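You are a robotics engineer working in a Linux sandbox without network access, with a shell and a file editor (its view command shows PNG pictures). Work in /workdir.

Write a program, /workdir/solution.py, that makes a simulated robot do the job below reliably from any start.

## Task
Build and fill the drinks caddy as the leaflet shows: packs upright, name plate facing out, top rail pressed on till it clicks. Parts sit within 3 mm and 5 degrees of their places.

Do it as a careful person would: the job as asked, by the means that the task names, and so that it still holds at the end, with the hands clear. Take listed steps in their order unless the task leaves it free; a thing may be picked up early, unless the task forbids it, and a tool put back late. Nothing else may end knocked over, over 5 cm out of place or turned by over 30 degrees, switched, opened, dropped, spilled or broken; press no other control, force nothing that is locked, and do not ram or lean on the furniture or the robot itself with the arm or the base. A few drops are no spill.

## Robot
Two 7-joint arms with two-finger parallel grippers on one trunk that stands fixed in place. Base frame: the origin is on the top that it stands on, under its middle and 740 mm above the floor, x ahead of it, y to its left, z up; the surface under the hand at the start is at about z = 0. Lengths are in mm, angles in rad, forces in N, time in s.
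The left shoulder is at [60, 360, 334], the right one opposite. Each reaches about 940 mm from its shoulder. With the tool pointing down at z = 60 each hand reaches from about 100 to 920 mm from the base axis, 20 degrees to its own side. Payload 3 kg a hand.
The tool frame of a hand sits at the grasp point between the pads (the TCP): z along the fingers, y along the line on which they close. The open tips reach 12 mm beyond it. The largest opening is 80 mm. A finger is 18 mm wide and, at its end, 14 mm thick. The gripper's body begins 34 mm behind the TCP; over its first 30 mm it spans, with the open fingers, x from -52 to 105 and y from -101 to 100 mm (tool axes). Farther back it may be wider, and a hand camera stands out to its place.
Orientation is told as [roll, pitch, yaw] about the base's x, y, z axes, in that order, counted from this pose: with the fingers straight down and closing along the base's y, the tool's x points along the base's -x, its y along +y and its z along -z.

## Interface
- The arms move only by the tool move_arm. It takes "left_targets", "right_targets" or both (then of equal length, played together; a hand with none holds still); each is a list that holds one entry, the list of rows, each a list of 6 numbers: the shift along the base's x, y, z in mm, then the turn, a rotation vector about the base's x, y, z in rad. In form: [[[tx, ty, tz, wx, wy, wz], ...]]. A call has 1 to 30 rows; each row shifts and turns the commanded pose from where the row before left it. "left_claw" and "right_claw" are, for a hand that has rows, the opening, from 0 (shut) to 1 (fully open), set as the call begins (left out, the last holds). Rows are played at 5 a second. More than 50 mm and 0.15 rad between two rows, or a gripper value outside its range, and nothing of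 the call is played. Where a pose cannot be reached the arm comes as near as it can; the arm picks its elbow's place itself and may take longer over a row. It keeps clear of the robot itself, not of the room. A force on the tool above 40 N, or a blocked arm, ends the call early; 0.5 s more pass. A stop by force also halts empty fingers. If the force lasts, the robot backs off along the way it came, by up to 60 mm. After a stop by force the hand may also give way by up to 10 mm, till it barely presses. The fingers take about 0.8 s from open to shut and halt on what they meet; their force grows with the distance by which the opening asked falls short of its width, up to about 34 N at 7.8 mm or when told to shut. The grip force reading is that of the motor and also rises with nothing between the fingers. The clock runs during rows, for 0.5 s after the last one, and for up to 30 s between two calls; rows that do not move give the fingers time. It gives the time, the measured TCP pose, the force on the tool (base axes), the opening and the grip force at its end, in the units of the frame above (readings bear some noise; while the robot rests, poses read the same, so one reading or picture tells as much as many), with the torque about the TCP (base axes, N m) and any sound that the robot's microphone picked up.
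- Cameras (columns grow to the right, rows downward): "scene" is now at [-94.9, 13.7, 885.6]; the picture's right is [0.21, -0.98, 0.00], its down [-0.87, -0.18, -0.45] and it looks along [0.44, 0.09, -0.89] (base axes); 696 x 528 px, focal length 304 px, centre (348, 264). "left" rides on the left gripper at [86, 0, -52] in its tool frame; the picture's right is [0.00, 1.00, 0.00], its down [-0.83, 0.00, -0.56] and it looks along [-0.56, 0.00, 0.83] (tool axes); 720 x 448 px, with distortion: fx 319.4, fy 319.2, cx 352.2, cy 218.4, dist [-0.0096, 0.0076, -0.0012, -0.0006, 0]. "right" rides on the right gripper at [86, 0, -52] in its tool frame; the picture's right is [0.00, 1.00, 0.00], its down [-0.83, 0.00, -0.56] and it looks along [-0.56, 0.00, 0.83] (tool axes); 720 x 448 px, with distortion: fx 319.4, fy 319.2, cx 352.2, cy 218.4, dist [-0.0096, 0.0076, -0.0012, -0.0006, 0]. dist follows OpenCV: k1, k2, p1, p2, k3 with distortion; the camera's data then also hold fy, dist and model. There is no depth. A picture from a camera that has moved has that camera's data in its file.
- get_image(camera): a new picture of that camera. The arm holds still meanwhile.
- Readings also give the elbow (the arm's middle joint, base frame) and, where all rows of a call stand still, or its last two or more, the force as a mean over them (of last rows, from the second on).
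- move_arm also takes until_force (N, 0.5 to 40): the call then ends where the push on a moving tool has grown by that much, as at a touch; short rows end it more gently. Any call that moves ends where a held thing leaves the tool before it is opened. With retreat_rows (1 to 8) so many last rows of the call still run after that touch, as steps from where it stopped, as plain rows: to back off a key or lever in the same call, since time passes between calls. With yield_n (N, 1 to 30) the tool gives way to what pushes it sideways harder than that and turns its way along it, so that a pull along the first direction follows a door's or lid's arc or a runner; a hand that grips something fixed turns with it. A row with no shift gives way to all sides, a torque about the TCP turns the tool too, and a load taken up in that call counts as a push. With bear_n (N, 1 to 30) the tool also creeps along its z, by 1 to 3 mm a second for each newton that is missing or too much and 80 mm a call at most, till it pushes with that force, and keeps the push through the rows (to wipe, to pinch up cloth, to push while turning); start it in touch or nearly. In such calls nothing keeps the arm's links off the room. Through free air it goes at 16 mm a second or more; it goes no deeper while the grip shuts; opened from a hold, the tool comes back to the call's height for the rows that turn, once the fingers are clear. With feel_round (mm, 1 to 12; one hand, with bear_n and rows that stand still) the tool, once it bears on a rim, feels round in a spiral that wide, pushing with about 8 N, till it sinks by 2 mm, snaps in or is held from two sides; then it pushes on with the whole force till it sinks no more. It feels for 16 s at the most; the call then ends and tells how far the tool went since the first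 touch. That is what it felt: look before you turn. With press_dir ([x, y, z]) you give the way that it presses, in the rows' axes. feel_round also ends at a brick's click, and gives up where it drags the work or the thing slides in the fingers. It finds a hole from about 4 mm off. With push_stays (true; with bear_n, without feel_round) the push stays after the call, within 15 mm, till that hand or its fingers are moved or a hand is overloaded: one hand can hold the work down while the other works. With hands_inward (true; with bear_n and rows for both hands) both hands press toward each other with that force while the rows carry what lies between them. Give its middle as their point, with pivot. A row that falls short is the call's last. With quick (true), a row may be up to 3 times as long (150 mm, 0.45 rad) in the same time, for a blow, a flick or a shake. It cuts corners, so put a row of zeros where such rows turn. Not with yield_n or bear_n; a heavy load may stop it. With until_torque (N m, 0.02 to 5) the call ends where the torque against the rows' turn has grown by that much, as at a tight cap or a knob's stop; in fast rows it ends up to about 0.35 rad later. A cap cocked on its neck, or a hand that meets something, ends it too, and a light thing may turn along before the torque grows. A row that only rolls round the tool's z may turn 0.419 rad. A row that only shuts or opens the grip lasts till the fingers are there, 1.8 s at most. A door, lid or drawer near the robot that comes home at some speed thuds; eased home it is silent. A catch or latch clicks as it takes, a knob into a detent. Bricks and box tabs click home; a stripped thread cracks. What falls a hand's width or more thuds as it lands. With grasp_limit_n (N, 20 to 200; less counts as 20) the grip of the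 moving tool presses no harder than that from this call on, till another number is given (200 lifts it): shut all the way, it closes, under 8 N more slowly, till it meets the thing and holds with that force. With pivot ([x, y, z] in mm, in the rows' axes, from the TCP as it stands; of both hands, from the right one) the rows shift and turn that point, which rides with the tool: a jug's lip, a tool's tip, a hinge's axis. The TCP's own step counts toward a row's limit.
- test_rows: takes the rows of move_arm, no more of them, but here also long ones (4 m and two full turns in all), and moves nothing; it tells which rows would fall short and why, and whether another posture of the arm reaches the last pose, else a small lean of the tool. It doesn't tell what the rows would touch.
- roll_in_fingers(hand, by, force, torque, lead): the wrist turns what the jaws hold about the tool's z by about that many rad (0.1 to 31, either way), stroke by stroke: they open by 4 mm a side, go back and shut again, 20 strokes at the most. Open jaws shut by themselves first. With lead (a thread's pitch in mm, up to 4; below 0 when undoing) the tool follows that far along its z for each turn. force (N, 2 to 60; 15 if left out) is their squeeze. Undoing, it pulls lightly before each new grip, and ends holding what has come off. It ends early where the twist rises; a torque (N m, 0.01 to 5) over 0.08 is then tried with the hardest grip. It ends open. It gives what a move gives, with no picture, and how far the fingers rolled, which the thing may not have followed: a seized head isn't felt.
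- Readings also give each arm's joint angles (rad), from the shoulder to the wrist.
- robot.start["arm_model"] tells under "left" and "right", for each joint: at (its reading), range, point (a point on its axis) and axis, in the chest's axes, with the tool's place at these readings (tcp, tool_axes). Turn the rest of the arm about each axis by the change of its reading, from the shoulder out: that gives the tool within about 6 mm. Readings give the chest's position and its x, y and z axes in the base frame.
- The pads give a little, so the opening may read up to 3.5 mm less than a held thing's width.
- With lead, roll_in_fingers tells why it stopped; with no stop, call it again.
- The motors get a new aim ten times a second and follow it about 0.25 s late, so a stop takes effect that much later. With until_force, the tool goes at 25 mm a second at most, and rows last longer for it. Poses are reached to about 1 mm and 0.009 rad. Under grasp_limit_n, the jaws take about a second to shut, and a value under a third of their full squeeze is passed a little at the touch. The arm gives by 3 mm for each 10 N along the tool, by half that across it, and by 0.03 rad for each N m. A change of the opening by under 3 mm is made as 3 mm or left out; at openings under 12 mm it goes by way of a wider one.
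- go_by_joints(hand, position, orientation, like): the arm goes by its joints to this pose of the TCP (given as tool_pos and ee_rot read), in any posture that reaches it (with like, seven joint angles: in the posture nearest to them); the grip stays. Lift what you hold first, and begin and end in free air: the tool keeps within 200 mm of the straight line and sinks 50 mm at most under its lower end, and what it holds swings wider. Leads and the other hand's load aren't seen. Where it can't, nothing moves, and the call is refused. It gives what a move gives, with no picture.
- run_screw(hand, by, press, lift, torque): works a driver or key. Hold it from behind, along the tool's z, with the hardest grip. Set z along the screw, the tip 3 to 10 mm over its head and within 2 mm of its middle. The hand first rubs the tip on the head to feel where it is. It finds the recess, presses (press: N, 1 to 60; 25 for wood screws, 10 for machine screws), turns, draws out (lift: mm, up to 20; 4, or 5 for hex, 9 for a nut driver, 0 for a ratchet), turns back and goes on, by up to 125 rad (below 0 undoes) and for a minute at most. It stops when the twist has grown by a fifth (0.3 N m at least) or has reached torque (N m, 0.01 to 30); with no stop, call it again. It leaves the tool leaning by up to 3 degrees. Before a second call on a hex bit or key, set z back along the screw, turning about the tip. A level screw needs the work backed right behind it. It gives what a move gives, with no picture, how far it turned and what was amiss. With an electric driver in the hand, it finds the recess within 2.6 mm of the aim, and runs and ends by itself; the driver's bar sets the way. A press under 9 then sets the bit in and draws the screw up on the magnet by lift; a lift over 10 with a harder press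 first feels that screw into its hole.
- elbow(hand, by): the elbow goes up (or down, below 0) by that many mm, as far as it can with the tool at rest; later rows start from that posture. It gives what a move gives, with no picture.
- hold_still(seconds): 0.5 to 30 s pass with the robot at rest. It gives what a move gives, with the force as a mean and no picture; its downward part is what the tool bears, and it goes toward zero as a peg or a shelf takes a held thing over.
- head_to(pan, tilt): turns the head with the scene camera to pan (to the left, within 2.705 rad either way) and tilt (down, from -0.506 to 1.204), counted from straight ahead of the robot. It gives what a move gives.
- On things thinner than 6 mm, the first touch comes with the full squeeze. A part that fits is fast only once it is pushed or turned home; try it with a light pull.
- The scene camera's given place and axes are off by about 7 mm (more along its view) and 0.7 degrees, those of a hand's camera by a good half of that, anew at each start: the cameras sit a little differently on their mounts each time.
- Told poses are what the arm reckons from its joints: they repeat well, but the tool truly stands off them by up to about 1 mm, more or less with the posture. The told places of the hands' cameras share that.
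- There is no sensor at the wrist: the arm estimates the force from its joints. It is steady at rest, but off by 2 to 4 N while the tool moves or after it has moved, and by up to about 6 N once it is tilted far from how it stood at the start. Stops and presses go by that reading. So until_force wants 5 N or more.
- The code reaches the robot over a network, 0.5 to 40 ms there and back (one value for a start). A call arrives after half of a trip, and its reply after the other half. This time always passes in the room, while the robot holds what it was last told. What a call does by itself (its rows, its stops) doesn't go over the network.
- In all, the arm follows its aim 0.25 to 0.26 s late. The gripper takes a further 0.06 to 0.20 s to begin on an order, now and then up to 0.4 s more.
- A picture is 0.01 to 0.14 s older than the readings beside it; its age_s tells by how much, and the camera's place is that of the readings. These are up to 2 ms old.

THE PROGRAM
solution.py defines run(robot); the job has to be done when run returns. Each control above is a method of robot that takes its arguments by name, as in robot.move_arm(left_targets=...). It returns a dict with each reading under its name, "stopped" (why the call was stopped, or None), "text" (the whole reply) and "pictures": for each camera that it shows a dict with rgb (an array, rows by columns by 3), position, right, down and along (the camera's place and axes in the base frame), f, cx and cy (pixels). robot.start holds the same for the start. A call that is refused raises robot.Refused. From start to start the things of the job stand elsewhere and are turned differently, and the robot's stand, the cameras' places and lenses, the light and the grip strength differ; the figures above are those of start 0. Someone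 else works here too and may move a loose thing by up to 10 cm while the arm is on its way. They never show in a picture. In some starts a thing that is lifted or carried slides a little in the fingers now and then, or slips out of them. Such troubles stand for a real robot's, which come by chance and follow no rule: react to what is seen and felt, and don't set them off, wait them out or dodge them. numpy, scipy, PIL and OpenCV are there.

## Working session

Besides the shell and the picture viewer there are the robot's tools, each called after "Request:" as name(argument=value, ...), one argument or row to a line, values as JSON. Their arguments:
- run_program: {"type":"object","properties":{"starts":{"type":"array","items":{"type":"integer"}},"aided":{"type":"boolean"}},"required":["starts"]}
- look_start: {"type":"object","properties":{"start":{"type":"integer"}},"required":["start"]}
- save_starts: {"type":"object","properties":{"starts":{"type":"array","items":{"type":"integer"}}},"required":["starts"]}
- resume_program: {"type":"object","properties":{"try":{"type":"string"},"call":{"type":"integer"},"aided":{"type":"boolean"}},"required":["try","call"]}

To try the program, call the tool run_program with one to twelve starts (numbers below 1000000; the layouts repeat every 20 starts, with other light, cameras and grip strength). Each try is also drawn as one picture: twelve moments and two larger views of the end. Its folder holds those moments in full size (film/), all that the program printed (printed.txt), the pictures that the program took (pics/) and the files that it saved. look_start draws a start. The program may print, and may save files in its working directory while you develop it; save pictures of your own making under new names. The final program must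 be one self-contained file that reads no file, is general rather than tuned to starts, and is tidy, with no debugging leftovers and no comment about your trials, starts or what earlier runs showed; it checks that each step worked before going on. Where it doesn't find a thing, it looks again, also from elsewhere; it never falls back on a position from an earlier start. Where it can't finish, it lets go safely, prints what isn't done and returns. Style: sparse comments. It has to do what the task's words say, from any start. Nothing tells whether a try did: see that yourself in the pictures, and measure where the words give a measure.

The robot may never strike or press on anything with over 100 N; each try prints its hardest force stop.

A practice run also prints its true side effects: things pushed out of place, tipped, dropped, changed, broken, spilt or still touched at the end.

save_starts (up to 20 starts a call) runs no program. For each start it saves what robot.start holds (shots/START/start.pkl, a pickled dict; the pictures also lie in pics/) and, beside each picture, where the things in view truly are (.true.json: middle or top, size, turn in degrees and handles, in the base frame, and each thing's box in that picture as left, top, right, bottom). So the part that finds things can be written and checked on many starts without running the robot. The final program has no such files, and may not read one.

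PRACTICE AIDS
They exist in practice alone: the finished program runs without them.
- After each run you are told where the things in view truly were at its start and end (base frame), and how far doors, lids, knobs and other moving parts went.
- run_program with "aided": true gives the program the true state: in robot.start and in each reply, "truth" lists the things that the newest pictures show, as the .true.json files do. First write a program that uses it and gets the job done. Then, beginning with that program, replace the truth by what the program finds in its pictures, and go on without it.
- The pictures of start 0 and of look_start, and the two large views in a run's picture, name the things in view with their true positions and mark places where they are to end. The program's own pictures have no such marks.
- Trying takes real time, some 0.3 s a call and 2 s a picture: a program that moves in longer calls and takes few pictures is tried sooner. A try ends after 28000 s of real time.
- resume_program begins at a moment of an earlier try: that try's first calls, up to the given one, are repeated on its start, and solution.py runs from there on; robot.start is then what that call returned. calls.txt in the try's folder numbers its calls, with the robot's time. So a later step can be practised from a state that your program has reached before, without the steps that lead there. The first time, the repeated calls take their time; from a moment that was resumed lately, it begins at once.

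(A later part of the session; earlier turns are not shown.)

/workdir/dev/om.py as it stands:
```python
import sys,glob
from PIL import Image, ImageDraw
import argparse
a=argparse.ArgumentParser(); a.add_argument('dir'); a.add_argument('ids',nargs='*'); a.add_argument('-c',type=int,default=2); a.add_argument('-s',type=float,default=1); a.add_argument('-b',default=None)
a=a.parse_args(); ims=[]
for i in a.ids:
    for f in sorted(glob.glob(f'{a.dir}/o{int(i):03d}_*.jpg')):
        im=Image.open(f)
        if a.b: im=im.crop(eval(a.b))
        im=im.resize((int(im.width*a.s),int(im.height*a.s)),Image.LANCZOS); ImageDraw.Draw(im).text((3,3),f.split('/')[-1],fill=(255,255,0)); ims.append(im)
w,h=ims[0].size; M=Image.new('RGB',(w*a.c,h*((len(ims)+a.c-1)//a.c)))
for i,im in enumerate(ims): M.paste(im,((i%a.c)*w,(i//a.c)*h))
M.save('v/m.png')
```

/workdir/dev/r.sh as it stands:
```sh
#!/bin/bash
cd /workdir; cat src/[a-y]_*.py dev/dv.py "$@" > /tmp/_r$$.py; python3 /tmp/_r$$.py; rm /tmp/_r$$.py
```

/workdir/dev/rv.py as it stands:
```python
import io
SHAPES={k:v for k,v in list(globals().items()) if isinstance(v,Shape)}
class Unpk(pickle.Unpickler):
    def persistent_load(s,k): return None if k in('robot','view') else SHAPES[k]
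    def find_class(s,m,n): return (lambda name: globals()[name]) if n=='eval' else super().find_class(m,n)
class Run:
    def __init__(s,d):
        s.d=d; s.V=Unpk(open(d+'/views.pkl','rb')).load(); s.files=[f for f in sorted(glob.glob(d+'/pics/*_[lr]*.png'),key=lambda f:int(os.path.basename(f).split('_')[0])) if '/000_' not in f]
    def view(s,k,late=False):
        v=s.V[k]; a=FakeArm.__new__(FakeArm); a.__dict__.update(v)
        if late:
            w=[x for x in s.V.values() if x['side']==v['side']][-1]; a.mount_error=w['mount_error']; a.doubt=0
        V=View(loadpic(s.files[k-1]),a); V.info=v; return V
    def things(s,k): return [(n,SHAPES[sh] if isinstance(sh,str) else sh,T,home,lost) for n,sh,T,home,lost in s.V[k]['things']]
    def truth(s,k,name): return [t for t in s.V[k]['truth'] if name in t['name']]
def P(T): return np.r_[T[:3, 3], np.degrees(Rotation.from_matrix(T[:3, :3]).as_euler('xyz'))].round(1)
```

View /workdir/v/m.png

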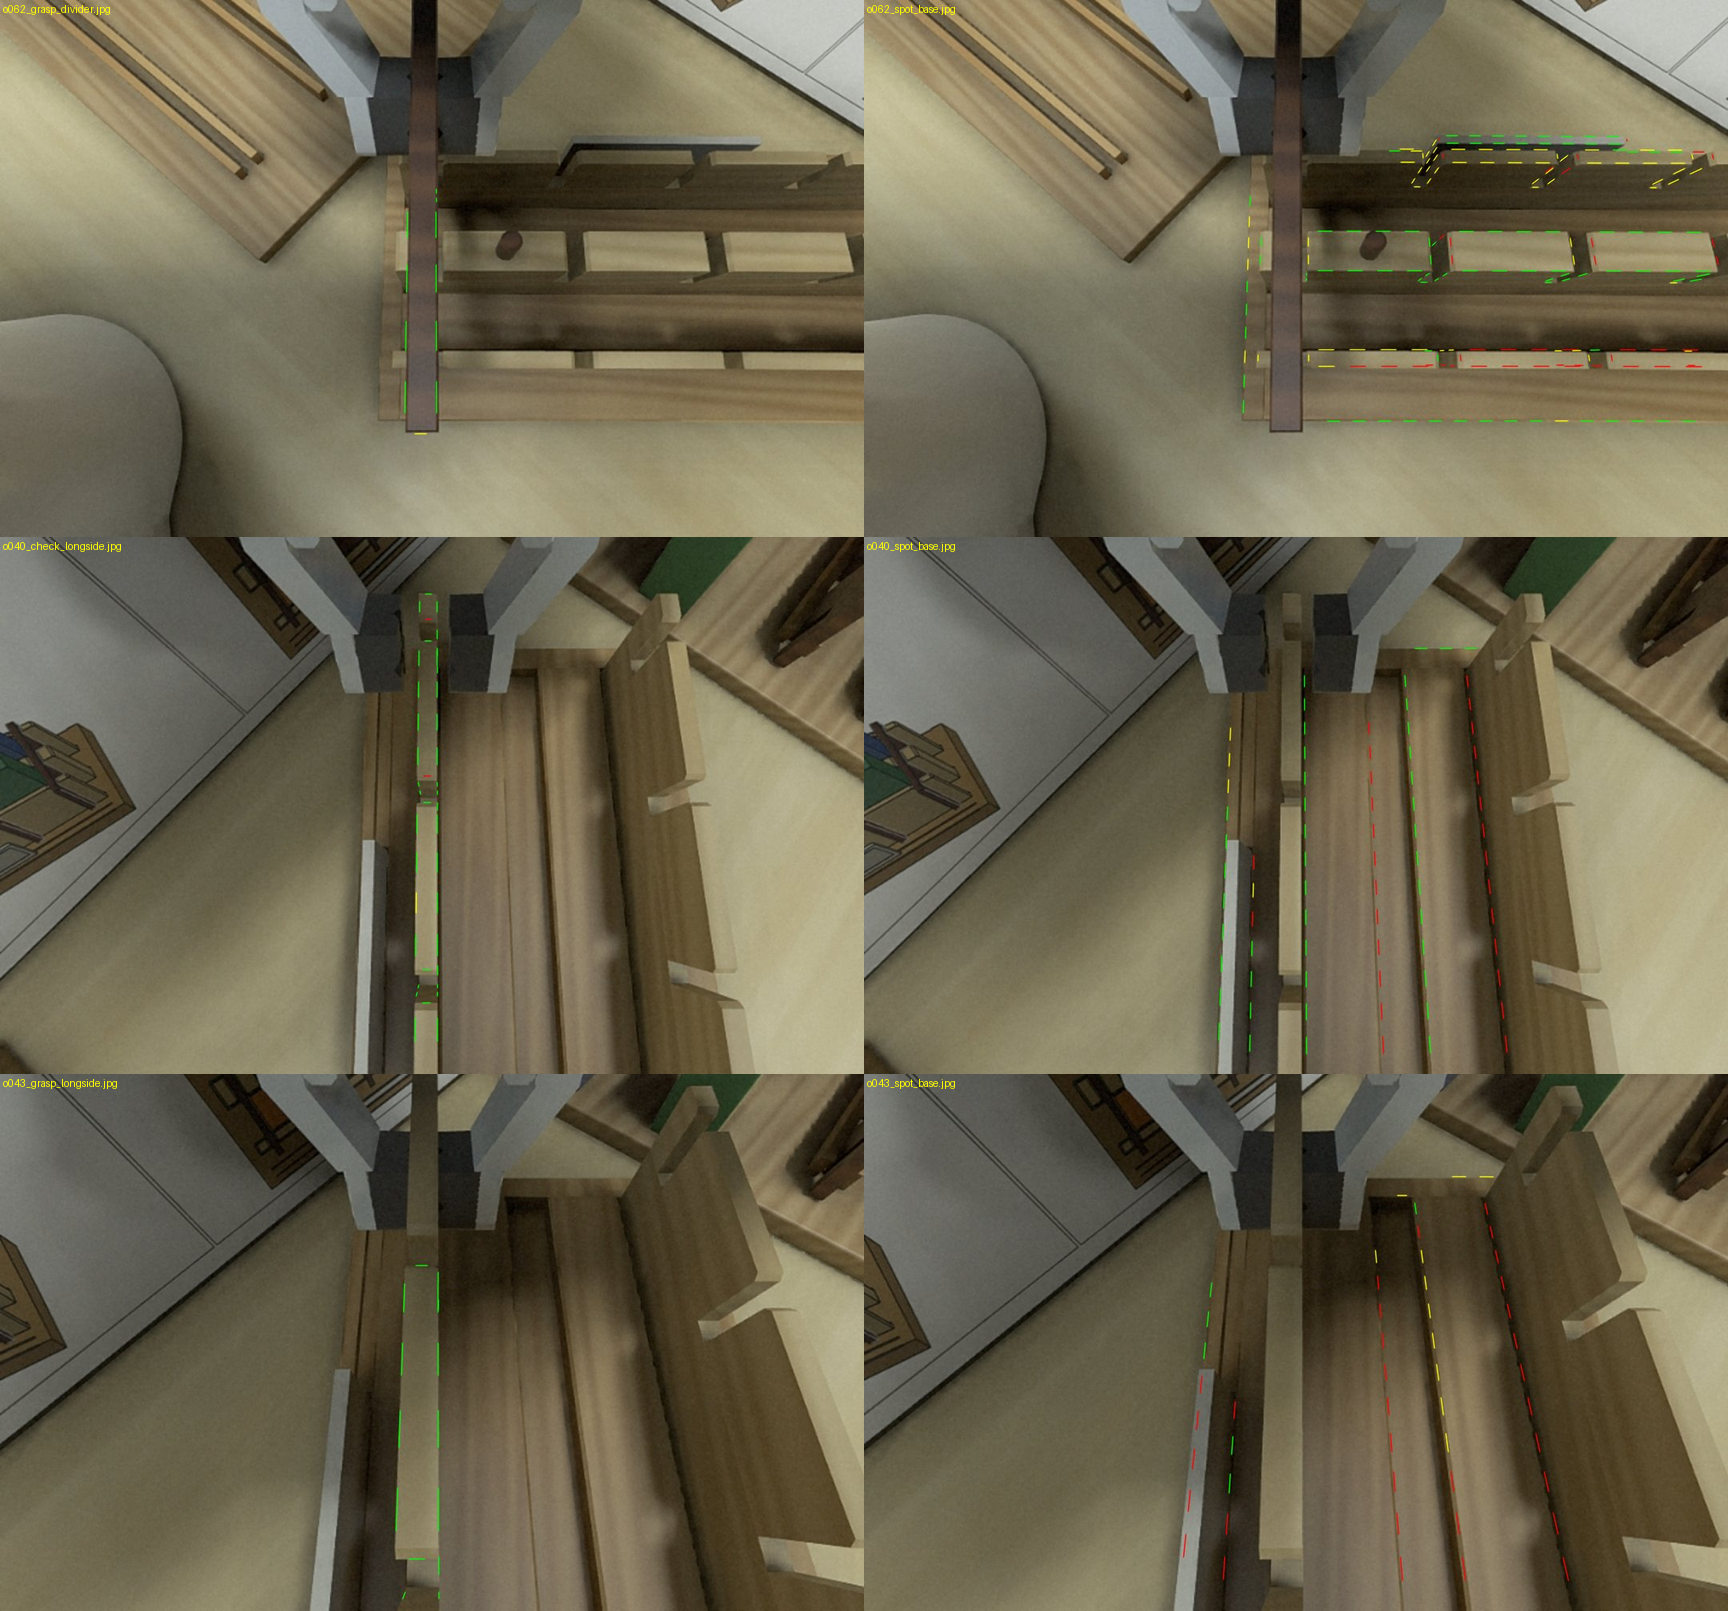

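```bash
cd /workdir && grep -n "^\[19[1-9] \|^\[20[0-2] " runs/011_start24/log.txt | cut -c1-260; sed -n '/TAKE name plate/,$p' runs/011_start34/log.txt | cut -c1-230 | head -60; python3 dev/om.py runs/011_start24 63 -c 2 -s 0.8
```

```text
270:[191 405s r735] grasp divider pic 62 True sup 0.76 change in tool [-2.67  0.58  3.1  -0.01  0.74 -0.16] at [253.9 266.6  85.8   0.    0.6  40.7] truth dark divider [255.0, 267.0, 113.0] d=[-0.9 -0.2 -4.3] yaw -49.0 tilt 0
271:[191 405s r735] spot base pic 62 True sup 0.60 [329.3 181.5   0.4   0.    0.  130.4] moved [ 0.45 -1.47 -1.49  0.    0.    0.16] truth caddy base [328.0, 181.0, 9.0] d=[1.3 0.5 0.4] yaw 130.0 tilt 0
272:[192 407s r738]     move_arm l 5 {'until_force': 10} p [270.7, 277.5, 110.9] F [-0.5, -1.3, 0.7] w 5.6 gf 32.9  
273:[192 407s r738] align from [ 2.51  2.59 -0.31 -0.39  0.35 -0.29]
274:[193 408s r740]     move_arm l 4 {} p [272.6, 279.9, 110.7] F [1.3, -1.1, 1.8] w 5.6 gf 33.2  
275:[193 408s r740] align to [ 0.61  0.19 -0.11 -0.35  0.31 -0.29]
276:[194 412s r746]     move_arm l 19 {'until_force': 12} p [273.0, 279.8, 72.5] F [0.4, 1.3, 1.6] w 5.6 gf 33.0 STOP in row 15 (left hand): touch 
277:[194 412s r746] crept to [112.    0.   29.8   0.2  -0.4 -89.9]
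278:[195 414s r751]     move_arm l 6 {} p [272.7, 280.0, 130.2] F [0.9, -2.4, -0.5] w 5.6 gf 32.9  
279:[195 414s r751] PRINT divider: it stopped 12 mm above its place
280:[196 415s r753]     move_arm l 3 {} p [270.6, 277.8, 129.8] F [-1.2, -1.1, -1.4] w 5.6 gf 32.5  
281:[197 415s r755] grasp divider pic 63 True sup 0.79 change in tool [-0.2   0.1   0.2  -0.02 -0.02 -0.04] at [254.5 264.9  87.    0.1  -0.4  40.7] truth dark divider [255.0, 264.0, 115.0] d=[-0.6  0.8 -5. ] yaw -50.0 tilt 1
282:[197 415s r755] spot base pic 63 True sup 0.74 [329.  181.5   0.7   0.    0.  130.1] moved [-0.31  0.01  0.23  0.    0.   -0.23] truth caddy base [328.0, 181.0, 9.0] d=[1.  0.5 0.7] yaw 130.0 tilt 0
283:[198 417s r757]     move_arm l 5 {'until_force': 10} p [270.1, 277.3, 110.9] F [-1.3, 0.7, -0.3] w 5.6 gf 33.0  
284:[198 417s r757] align from [ 3.17  2.89  0.17 -0.35  0.26 -0.55]
285:[199 418s r760]     move_arm l 4 {} p [270.2, 277.4, 110.9] F [-1.3, -2.6, -0.2] w 5.6 gf 32.9  
286:[200 419s r762]     move_arm l 4 {} p [270.1, 277.4, 110.7] F [0.9, -1.1, 0.8] w 5.6 gf 32.9  
287:[201 421s r764]     move_arm l 4 {} p [272.9, 280.3, 110.6] F [0.5, 0.0, -0.4] w 5.6 gf 33.8  
288:[201 421s r764] align to [ 0.37 -0.11  0.47 -0.32  0.22 -0.03]
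289:[202 424s r770]     move_arm l 19 {'until_force': 12} p [272.9, 279.9, 72.3] F [0.0, -0.5, 1.7] w 5.6 gf 32.8 STOP in row 15 (left hand): the force on the tool passed its limit at 40 N (the readings are from after the stop) stops so far: 1, the hardest at 
290:[202 424s r770] crept to [112.    0.2  29.1  -0.   -0.4 -90. ]
[104 206s r333] TAKE name plate right [ 317.1 -195.9   10.5   -0.1   -0.   -90. ] grasp [ 20.    0.   27.  180.   11.5  -0. ] goal [235.6 177.1   9.9   0.1   0.  -88.2]
[105 210s r337]     move_arm r 12 {'right_claw': 0.2} p [317.7, -216.1, 77.9] F [-1.7, -1.5, 2.9] w 15.7 gf 0.0  
[106 210s r338] spot name plate pic 44 True sup 0.90 [ 316.9 -195.    10.5   -0.1   -0.   -90. ] moved [-0.12  0.91  0.03  0.02 -0.01 -0.08] truth name plate [318.0, -195.0, 27.0] d=[-1.  -0.   0.5] yaw -90.0 tilt 0
[107 212s r341]     move_arm r 5 {'until_force': 10} p [317.4, -215.1, 37.6] F [-0.2, -1.1, 1.7] w 15.7 gf 0.1  
[108 213s r342]     move_arm r 1 {'right_claw': 0.0} p [317.4, -215.2, 37.4] F [0.1, -0.9, 1.6] w 3.5 gf 37.5  
[109 214s r345]     move_arm r 4 {} p [316.9, -215.2, 77.3] F [-0.6, 0.9, 0.9] w 3.5 gf 36.7  
[109 214s r345] taken True
[110 218s r352]     move_arm r 15 {} p [236.1, 156.6, 166.6] F [0.0, 0.4, 0.8] w 3.5 gf 36.7  
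[111 218s r354] grasp name plate pic 45 True sup 0.73 change in tool [-0.08 -0.68  0.07 -0.    0.07  0.06] at [234.5 176.6 140.    0.3  -0.2 -88.3] truth name plate [236.0, 177.0, 156.0] d=[-1.6 -0.4  1. ] yaw -88.0 tilt 0
[111 218s r354] spot base pic 45 True sup 0.86 [296.7 179.3  -0.1   0.    0.  -88.2] moved [ 0.07  0.28 -0.04 -0.04  0.06  0.07] truth caddy base [298.0, 180.0, 9.0] d=[-1.3 -0.7 -0.1] yaw -88.0 tilt 0
[112 224s r366]     move_arm r 25 {'until_force': 10} p [236.5, 156.8, 53.8] F [-0.3, -0.4, 1.8] w 3.5 gf 37.0  
[113 224s r367] grasp name plate pic 46 True sup 0.76 change in tool [ 0.08 -0.07  0.03 -0.    0.03  0.  ] at [234.7 176.8  27.    0.3  -0.2 -88.3] truth name plate [236.0, 177.0, 44.0] d=[-1.4 -0.1  0. ] yaw -88.0 tilt 0
[113 224s r367] spot base pic 46 True sup 0.68 [296.5 179.2  -0.4   0.    0.  -88.1] moved [-0.13 -0.03 -0.25  0.    0.    0.02] truth caddy base [298.0, 180.0, 9.0] d=[-1.5 -0.8 -0.4] yaw -88.0 tilt 0
[114 225s r371]     move_arm r 6 {'until_force': 10} p [236.4, 156.2, 51.4] F [-0.2, -0.2, 0.1] w 3.5 gf 36.9  
[114 225s r371] align from [-0.9   0.48  0.14 -0.06 -0.14 -0.23]
[115 227s r374]     move_arm r 4 {} p [235.4, 156.6, 51.1] F [-1.2, -0.8, 0.9] w 3.5 gf 36.8  
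[115 227s r374] align to [ 0.1   0.08  0.44 -0.06 -0.14 -0.23]
[116 229s r378]     move_arm r 10 {'until_force': 7} p [236.7, 156.8, 39.7] F [0.6, 0.8, 2.3] w 3.5 gf 36.9 STOP in row 9 (right hand): touch 
[116 229s r378] crept to [ -2.7 -59.7  15.7   0.2   7.   -0.1]
[117 232s r385]     move_arm r 14 {'until_force': 14} p [235.8, 155.7, 37.2] F [1.0, 4.5, 11.4] w 3.5 gf 36.6  
[117 232s r385] crept to [  1.4 -60.7  10.5   0.1   0.1   0.1]
[117 232s r385] let go name plate on base [  1.4 -60.7  10.5   0.1   0.1   0.1]
[118 234s r389]     move_arm r 1 {'right_claw': 0.12} p [235.8, 155.8, 37.3] F [-1.3, 0.6, 2.2] w 9.0 gf 0.0  
[119 235s r391]     move_arm r 4 {} p [235.1, 153.4, 72.6] F [-0.7, -0.6, -0.8] w 9.0 gf 0.0  
[120 235s r392] spot base pic 47 True sup 0.73 [295.7 178.2  -0.6   0.    0.  -87.9] moved [-0.84 -1.07 -0.24  0.    0.    0.27] truth caddy base [297.0, 179.0, 9.0] d=[-1.3 -0.8 -0.6] yaw -88.0 tilt 0
[120 235s r392] CHECKED name plate False truth name plate [235.0, 176.0, 27.0] d=[-0.8 -4.5  2.9] yaw -88.0 tilt 0
[120 235s r392] PRINT name plate: it does not sit in its place
[121 238s r395]     move_arm r 11 {'right_claw': 1.0} p [294.9, 146.6, 200.8] F [0.7, 1.7, -0.5] w 79.5 gf 0.1  
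[122 238s r397] spot name plate pic 48 True sup 0.84 [236.  174.6  12.8   0.4  -1.2 -87.1] moved [ 1.65  3.53 -0.05  0.    0.    1.11] truth name plate [235.0, 176.0, 27.0] d=[ 0.8 -1.   2.8] yaw -88.0 tilt 0
[122 238s r397] TAKE name plate left [236.  174.6  12.8  -0.4   1.2  92.9] grasp [  0.    0.   27.  180.  -21.8  -0. ] goal [234.7 175.9   9.4   0.    0.  -87.9]
[123 244s r404]     move_arm r 25 {} p [360.1, -651.1, 290.1] F [1.0, 1.0, 0.0] w 79.5 gf 0.1  
[124 248s r408]     move_arm l 17 {'left_claw': 0.2} p [234.8, 175.4, 79.5] F [0.9, 0.9, -1.0] w 16.0 gf 0.1  
[125 248s r410] spot name plate pic 49 True sup 0.88 [235.7 177.7  12.7  -0.4   1.2  92.1] moved [-0.22  3.04 -0.12  0.01  0.   -0.82] truth name plate [235.0, 176.0, 27.0] d=[0.6 2.  2.7] yaw -88.0 tilt 0
[126 250s r412]     move_arm l 5 {'until_force': 10} p [235.0, 178.1, 39.2] F [-0.9, 1.9, -0.3] w 16.0 gf 0.0  
[127 251s r414]     move_arm l 1 {'left_claw': 0.0} p [235.0, 178.1, 39.2] F [-0.9, 1.9, -0.4] w 3.5 gf 36.9  
[128 252s r417]     move_arm l 4 {} p [235.0, 178.8, 79.5] F [-0.3, 0.6, -0.9] w 3.5 gf 37.2  
[128 252s r417] taken True
[128 252s r417] PRINT name plate: the place is out of the left hand's reach
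[128 252s r417] PRINT name plate: the place is out of the left hand's reach
[128 252s r417] Traceback (most recent call last):
  File "solution.py", line 1361, in install
    return self.insert(grip.arm, home, attempt)
           ~~~~~~~~~~~^^^^^^^^^^^^^^^^^^^^^^^^^
  File "solution.py", line 1444, in insert
    self.aim(arm, home)
    ~~~~~~~~^^^^^^^^^^^
  File "solution.py", line 1385, in aim
    self.travel(arm, target)
    ~~~~~~~~~~~^^^^^^^^^^^^^
  File "solution.py", line 897, in travel
    self.go(arm, target, opening, 1)
    ~~~~~~~^^^^^^^^^^^^^^^^^^^^^^^^^
  File "solution.py", line 901, in go
    arm.follow(self.route(arm, target), opening, rest)
               ~~~~~~~~~~^^^^^^^^^^^^^
  File "solution.py", line 865, in route
    poses, q = self.waypoints(arm, [arm.aim, target])
               ~~~~~~~~~~~~~~^^^^^^^^^^^^^^^^^^^^^^^^
  File "solution.py", line 855, in waypoints
    raise Trouble("the place is out of the %s hand's reach" % arm.side)
```

View /workdir/runs/011_start24/film.png

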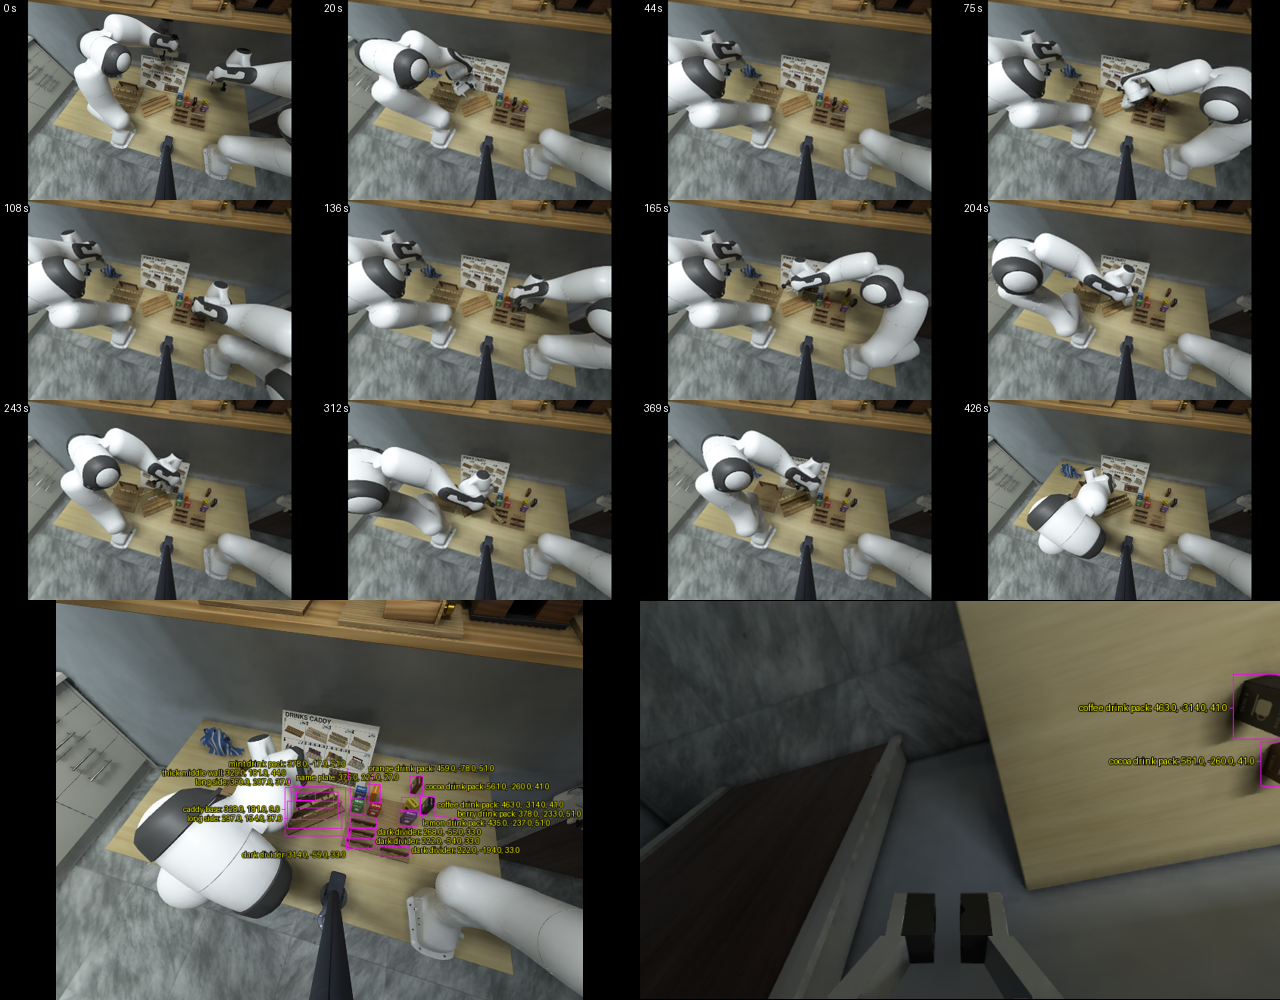

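```bash
cd /workdir && grep -rh "row's line" runs/00[3-6]*/printed.txt runs/008*/log.txt | head -3 | cut -c1-700; sed -n 1,5p runs/011_start24/calls.txt | cut -c1-300; grep -h "STOP" runs/011_start24/log.txt | cut -c1-200 | head -3; cat dev/probe.py | head -30
```

```text
[108 217s r312]     move_arm l 11 {'until_force': 7} p [561.7, -245.1, 75.8] F [-1.2, -0.1, -0.5] w 25.2 gf 36.9 STOP stopped in row 11 (left hand): the force on the tool changed by as much as was asked; the commanded pose now lies on the row's line, as far along as the tool got left joints allow a turn about the tool's z of: [4.189, -2.269] | stopped in row 11 (left hand): the force on the tool changed by as much as was asked; the commanded pose now lies on the row's line, as far along as the tool got
[124 241s r363]     move_arm l 12 {'until_force': 12} p [241.8, 13.7, 42.2] F [0.1, 2.2, 3.5] w 3.5 gf 37.4 STOP stopped in row 9 (left hand): the force on the tool changed by as much as was asked; the commanded pose now lies on the row's line, as far along as the tool got left joints allow a turn about the tool's z of: [2.967, -2.618] | stopped in row 9 (left hand): the force on the tool changed by as much as was asked; the commanded pose now lies on the row's line, as far along as the tool got
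[131 251s r385]     move_arm l 12 {'until_force': 12} p [244.3, 13.4, 42.1] F [-0.5, -1.1, -1.1] w 3.5 gf 36.7 STOP stopped in row 9 (left hand): the force on the tool changed by as much as was asked; the commanded pose now lies on the row's line, as far along as the tool got left joints allow a turn about the tool's z of: [2.967, -2.618] | stopped in row 9 (left hand): the force on the tool changed by as much as was asked; the commanded pose now lies on the row's line, as far along as the tool got
1 3.5 s move_arm
2 6.8 s move_arm
3 6.8 s get_image
4 9.4 s move_arm
5 9.4 s get_image
[56 125s r193]     move_arm r 11 {'until_force': 7} p [467.1, -312.5, 74.2] F [-0.8, -0.7, 3.1] w 25.2 gf 32.6 STOP in row 8 (right hand): touch 
[82 176s r287]     move_arm r 10 {'until_force': 7} p [389.6, 203.7, 44.8] F [-1.6, -0.9, 2.6] w 3.5 gf 33.0 STOP in row 10 (right hand): touch 
[100 217s r358]     move_arm l 10 {'until_force': 7} p [314.6, 134.1, 60.0] F [1.3, -2.4, -0.5] w 5.6 gf 33.2 STOP in row 10 (left hand): touch 

import json,time,re
def run(robot):
    c=Cell(robot); out=[]; t0=time.time(); rng=np.random.default_rng(int(robot.start['left_tool_pos'][0]*10))
    L,R=c.arms['left'],c.arms['right']
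    for arm,other in ((R,L),(L,R)):
        sg=np.sign(arm.shoulder[1])
        c.park(other)
        for y0,yaw0 in ((-120*sg,-0.8*sg),(-120*sg,0.8*sg),(80*sg,-0.8*sg),(80*sg,0.8*sg)):
            S=pose((430,y0,200),pointing(yaw0))
            arm.follow(line(arm.aim,shifted(pose(S[:3,3],arm.aim[:3,:3]),EZ*50))); arm.follow(line(arm.aim,S),rest=1)
            n=0
            while n<30:
                p=np.array([rng.uniform(100,260),rng.uniform(-520,520),rng.uniform(40,200)])
                T=pose(p,pointing(yaw0+rng.uniform(-1.4,1.4),rng.choice([0,0,-.3,.3,-.6,.6])))
                tw=gap(arm.aim,T); path=[nudged(arm.aim,tw*(k+1)/30) for k in range(30)]
                q,cost=arm.postures(path)
                if (cost<10).sum()<20 or (cost[:15]>10).any(): continue
                rows=[[float(x) for x in gap(a,b)] for a,b in zip([arm.aim,*path],path)]
                try: rep=robot.test_rows(**{arm.side+'_targets':[rows]})
                except robot.Refused as e: print('refused',e); continue
                n+=1; out.append(dict(side=arm.side,S=arm.aim.tolist(),T=T.tolist(),text=rep['text'],q=arm.q.tolist(),oq=other.q.tolist()))
                if len(out)==1: print(list(rep.keys()))
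    json.dump(out,open('probe.json','w')); print(time.time()-t0)
```

```bash
cd /workdir && sed -n '/=== INSTALL/,/^\[104 /p' runs/011_start34/log.txt | cut -c1-200 | grep -B6 -A14 "slipped" | cut -c1-220; cat > /tmp/t.py <<'E'
ims=[]
for d,k in (('runs/011_start24',62),('runs/011_start24',34),('runs/011_start24',58),('runs/011_start31',27),('runs/011_start34',45),('runs/011_start24',30)):
    v=Run(d).view(k); im=(255*(v.rgb/255)**.8).astype(np.uint8)[::-1,::-1][60:448,310:430]
    ims.append(cv2.resize(im,None,fx=2.5,fy=2.5,interpolation=cv2.INTER_CUBIC))
cv2.imwrite('v/m.png',np.hstack(ims)[...,::-1])
E
dev/r.sh dev/rv.py /tmp/t.py
```

```text
[78 158s r249] TAKE lemon right [ 467.  -252.9   10.    -0.2   -0.1   25.1] grasp [  0.    0.   74.  180.  -11.5 180. ] goal [ 560.8 -150.8    0.     0.     0.    45. ]
[79 161s r252]     move_arm r 8 {'right_claw': 0.47} p [467.1, -252.8, 123.1] F [1.9, 0.9, 0.2] w 38.1 gf 0.0  
[80 161s r253] spot lemon pic 35 True sup 0.88 [ 467.9 -253.1    9.6   -0.2   -0.    25.3] moved [ 0.96 -0.24 -0.38 -0.02  0.12  0.26] truth lemon drink pack [468.0, -252.0, 51.0] d=[-0.1 -1.  -0.4] y
[81 163s r256]     move_arm r 5 {'until_force': 10} p [468.1, -252.7, 83.1] F [-0.8, 0.2, 1.3] w 38.1 gf 0.1  
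[82 164s r258]     move_arm r 1 {'right_claw': 0.0} p [468.1, -252.8, 83.1] F [-1.0, 0.2, 1.5] w 25.3 gf 37.1  
[83 166s r261]     move_arm r 4 {} p [467.8, -252.6, 123.4] F [0.8, 0.4, -0.2] w 0.0 gf 28.1 STOP in row 4 (right hand): the held thing left the tool 
[83 166s r261] PRINT name plate: it slipped out of the fingers
[84 171s r267]     move_arm r 19 {'right_claw': 1.0} p [412.2, -222.0, 201.7] F [2.2, 1.3, 0.6] w 79.7 gf 0.1  
[86 175s r272]     move_arm r 15 {'right_claw': 1.0} p [426.6, -322.4, 195.7] F [-0.4, 1.7, 0.8] w 79.7 gf 0.1  
[88 178s r278]     move_arm r 14 {'right_claw': 1.0} p [397.9, -211.7, 195.2] F [-0.5, -0.7, 0.1] w 79.7 gf 0.2  
[90 182s r283]     move_arm r 14 {'right_claw': 1.0} p [473.1, -245.6, 211.2] F [-1.4, 0.5, 1.3] w 79.7 gf 0.2  
[92 189s r295]     move_arm r 21 {'right_claw': 1.0} p [298.7, -203.7, 160.1] F [1.9, 1.0, 0.9] w 79.7 gf 0.0  
[93 189s r296] spot name plate pic 40 True sup 0.74 [ 317.1 -195.9   10.5   -0.1   -0.   -90. ] moved [-0.09  0.31 -0.02 -0.01  0.01 -0.04] truth name plate [318.0, -195.0, 27.0] d=[-0.9 -0.9  0.5] ya
[93 189s r297] TAKE berry right [ 406.8 -255.7    9.9   -0.1    0.1  104. ] grasp [  0.    0.   74.  180.  -11.5  90. ] goal [ 560.8 -150.8    0.     0.     0.   135. ]
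[94 192s r300]     move_arm r 5 {'right_claw': 0.72} p [406.7, -256.5, 123.3] F [-1.3, 1.0, 1.1] w 57.8 gf 0.0  
[95 192s r302] spot berry pic 41 True sup 0.88 [ 407.6 -255.9    9.5   -0.     0.1  103.2] moved [ 0.78 -0.17 -0.39  0.    0.03 -0.84] truth berry drink pack [408.0, -255.0, 51.0] d=[-0.4 -0.9 -0.5] y
[96 194s r304]     move_arm r 5 {'until_force': 10} p [408.4, -256.6, 83.1] F [0.0, 0.9, 1.1] w 57.8 gf 0.1  
[97 196s r307]     move_arm r 1 {'right_claw': 0.0} p [408.0, -255.7, 83.0] F [0.1, -0.2, 1.2] w 44.8 gf 36.7  
[98 197s r311]     move_arm r 4 {} p [407.4, -255.6, 123.0] F [1.4, 1.0, -1.2] w 44.8 gf 36.6  
[98 197s r311] taken True
[99 201s r320]     move_arm r 12 {} p [560.9, -150.9, 98.4] F [0.4, 0.0, -0.2] w 44.8 gf 36.8  
```

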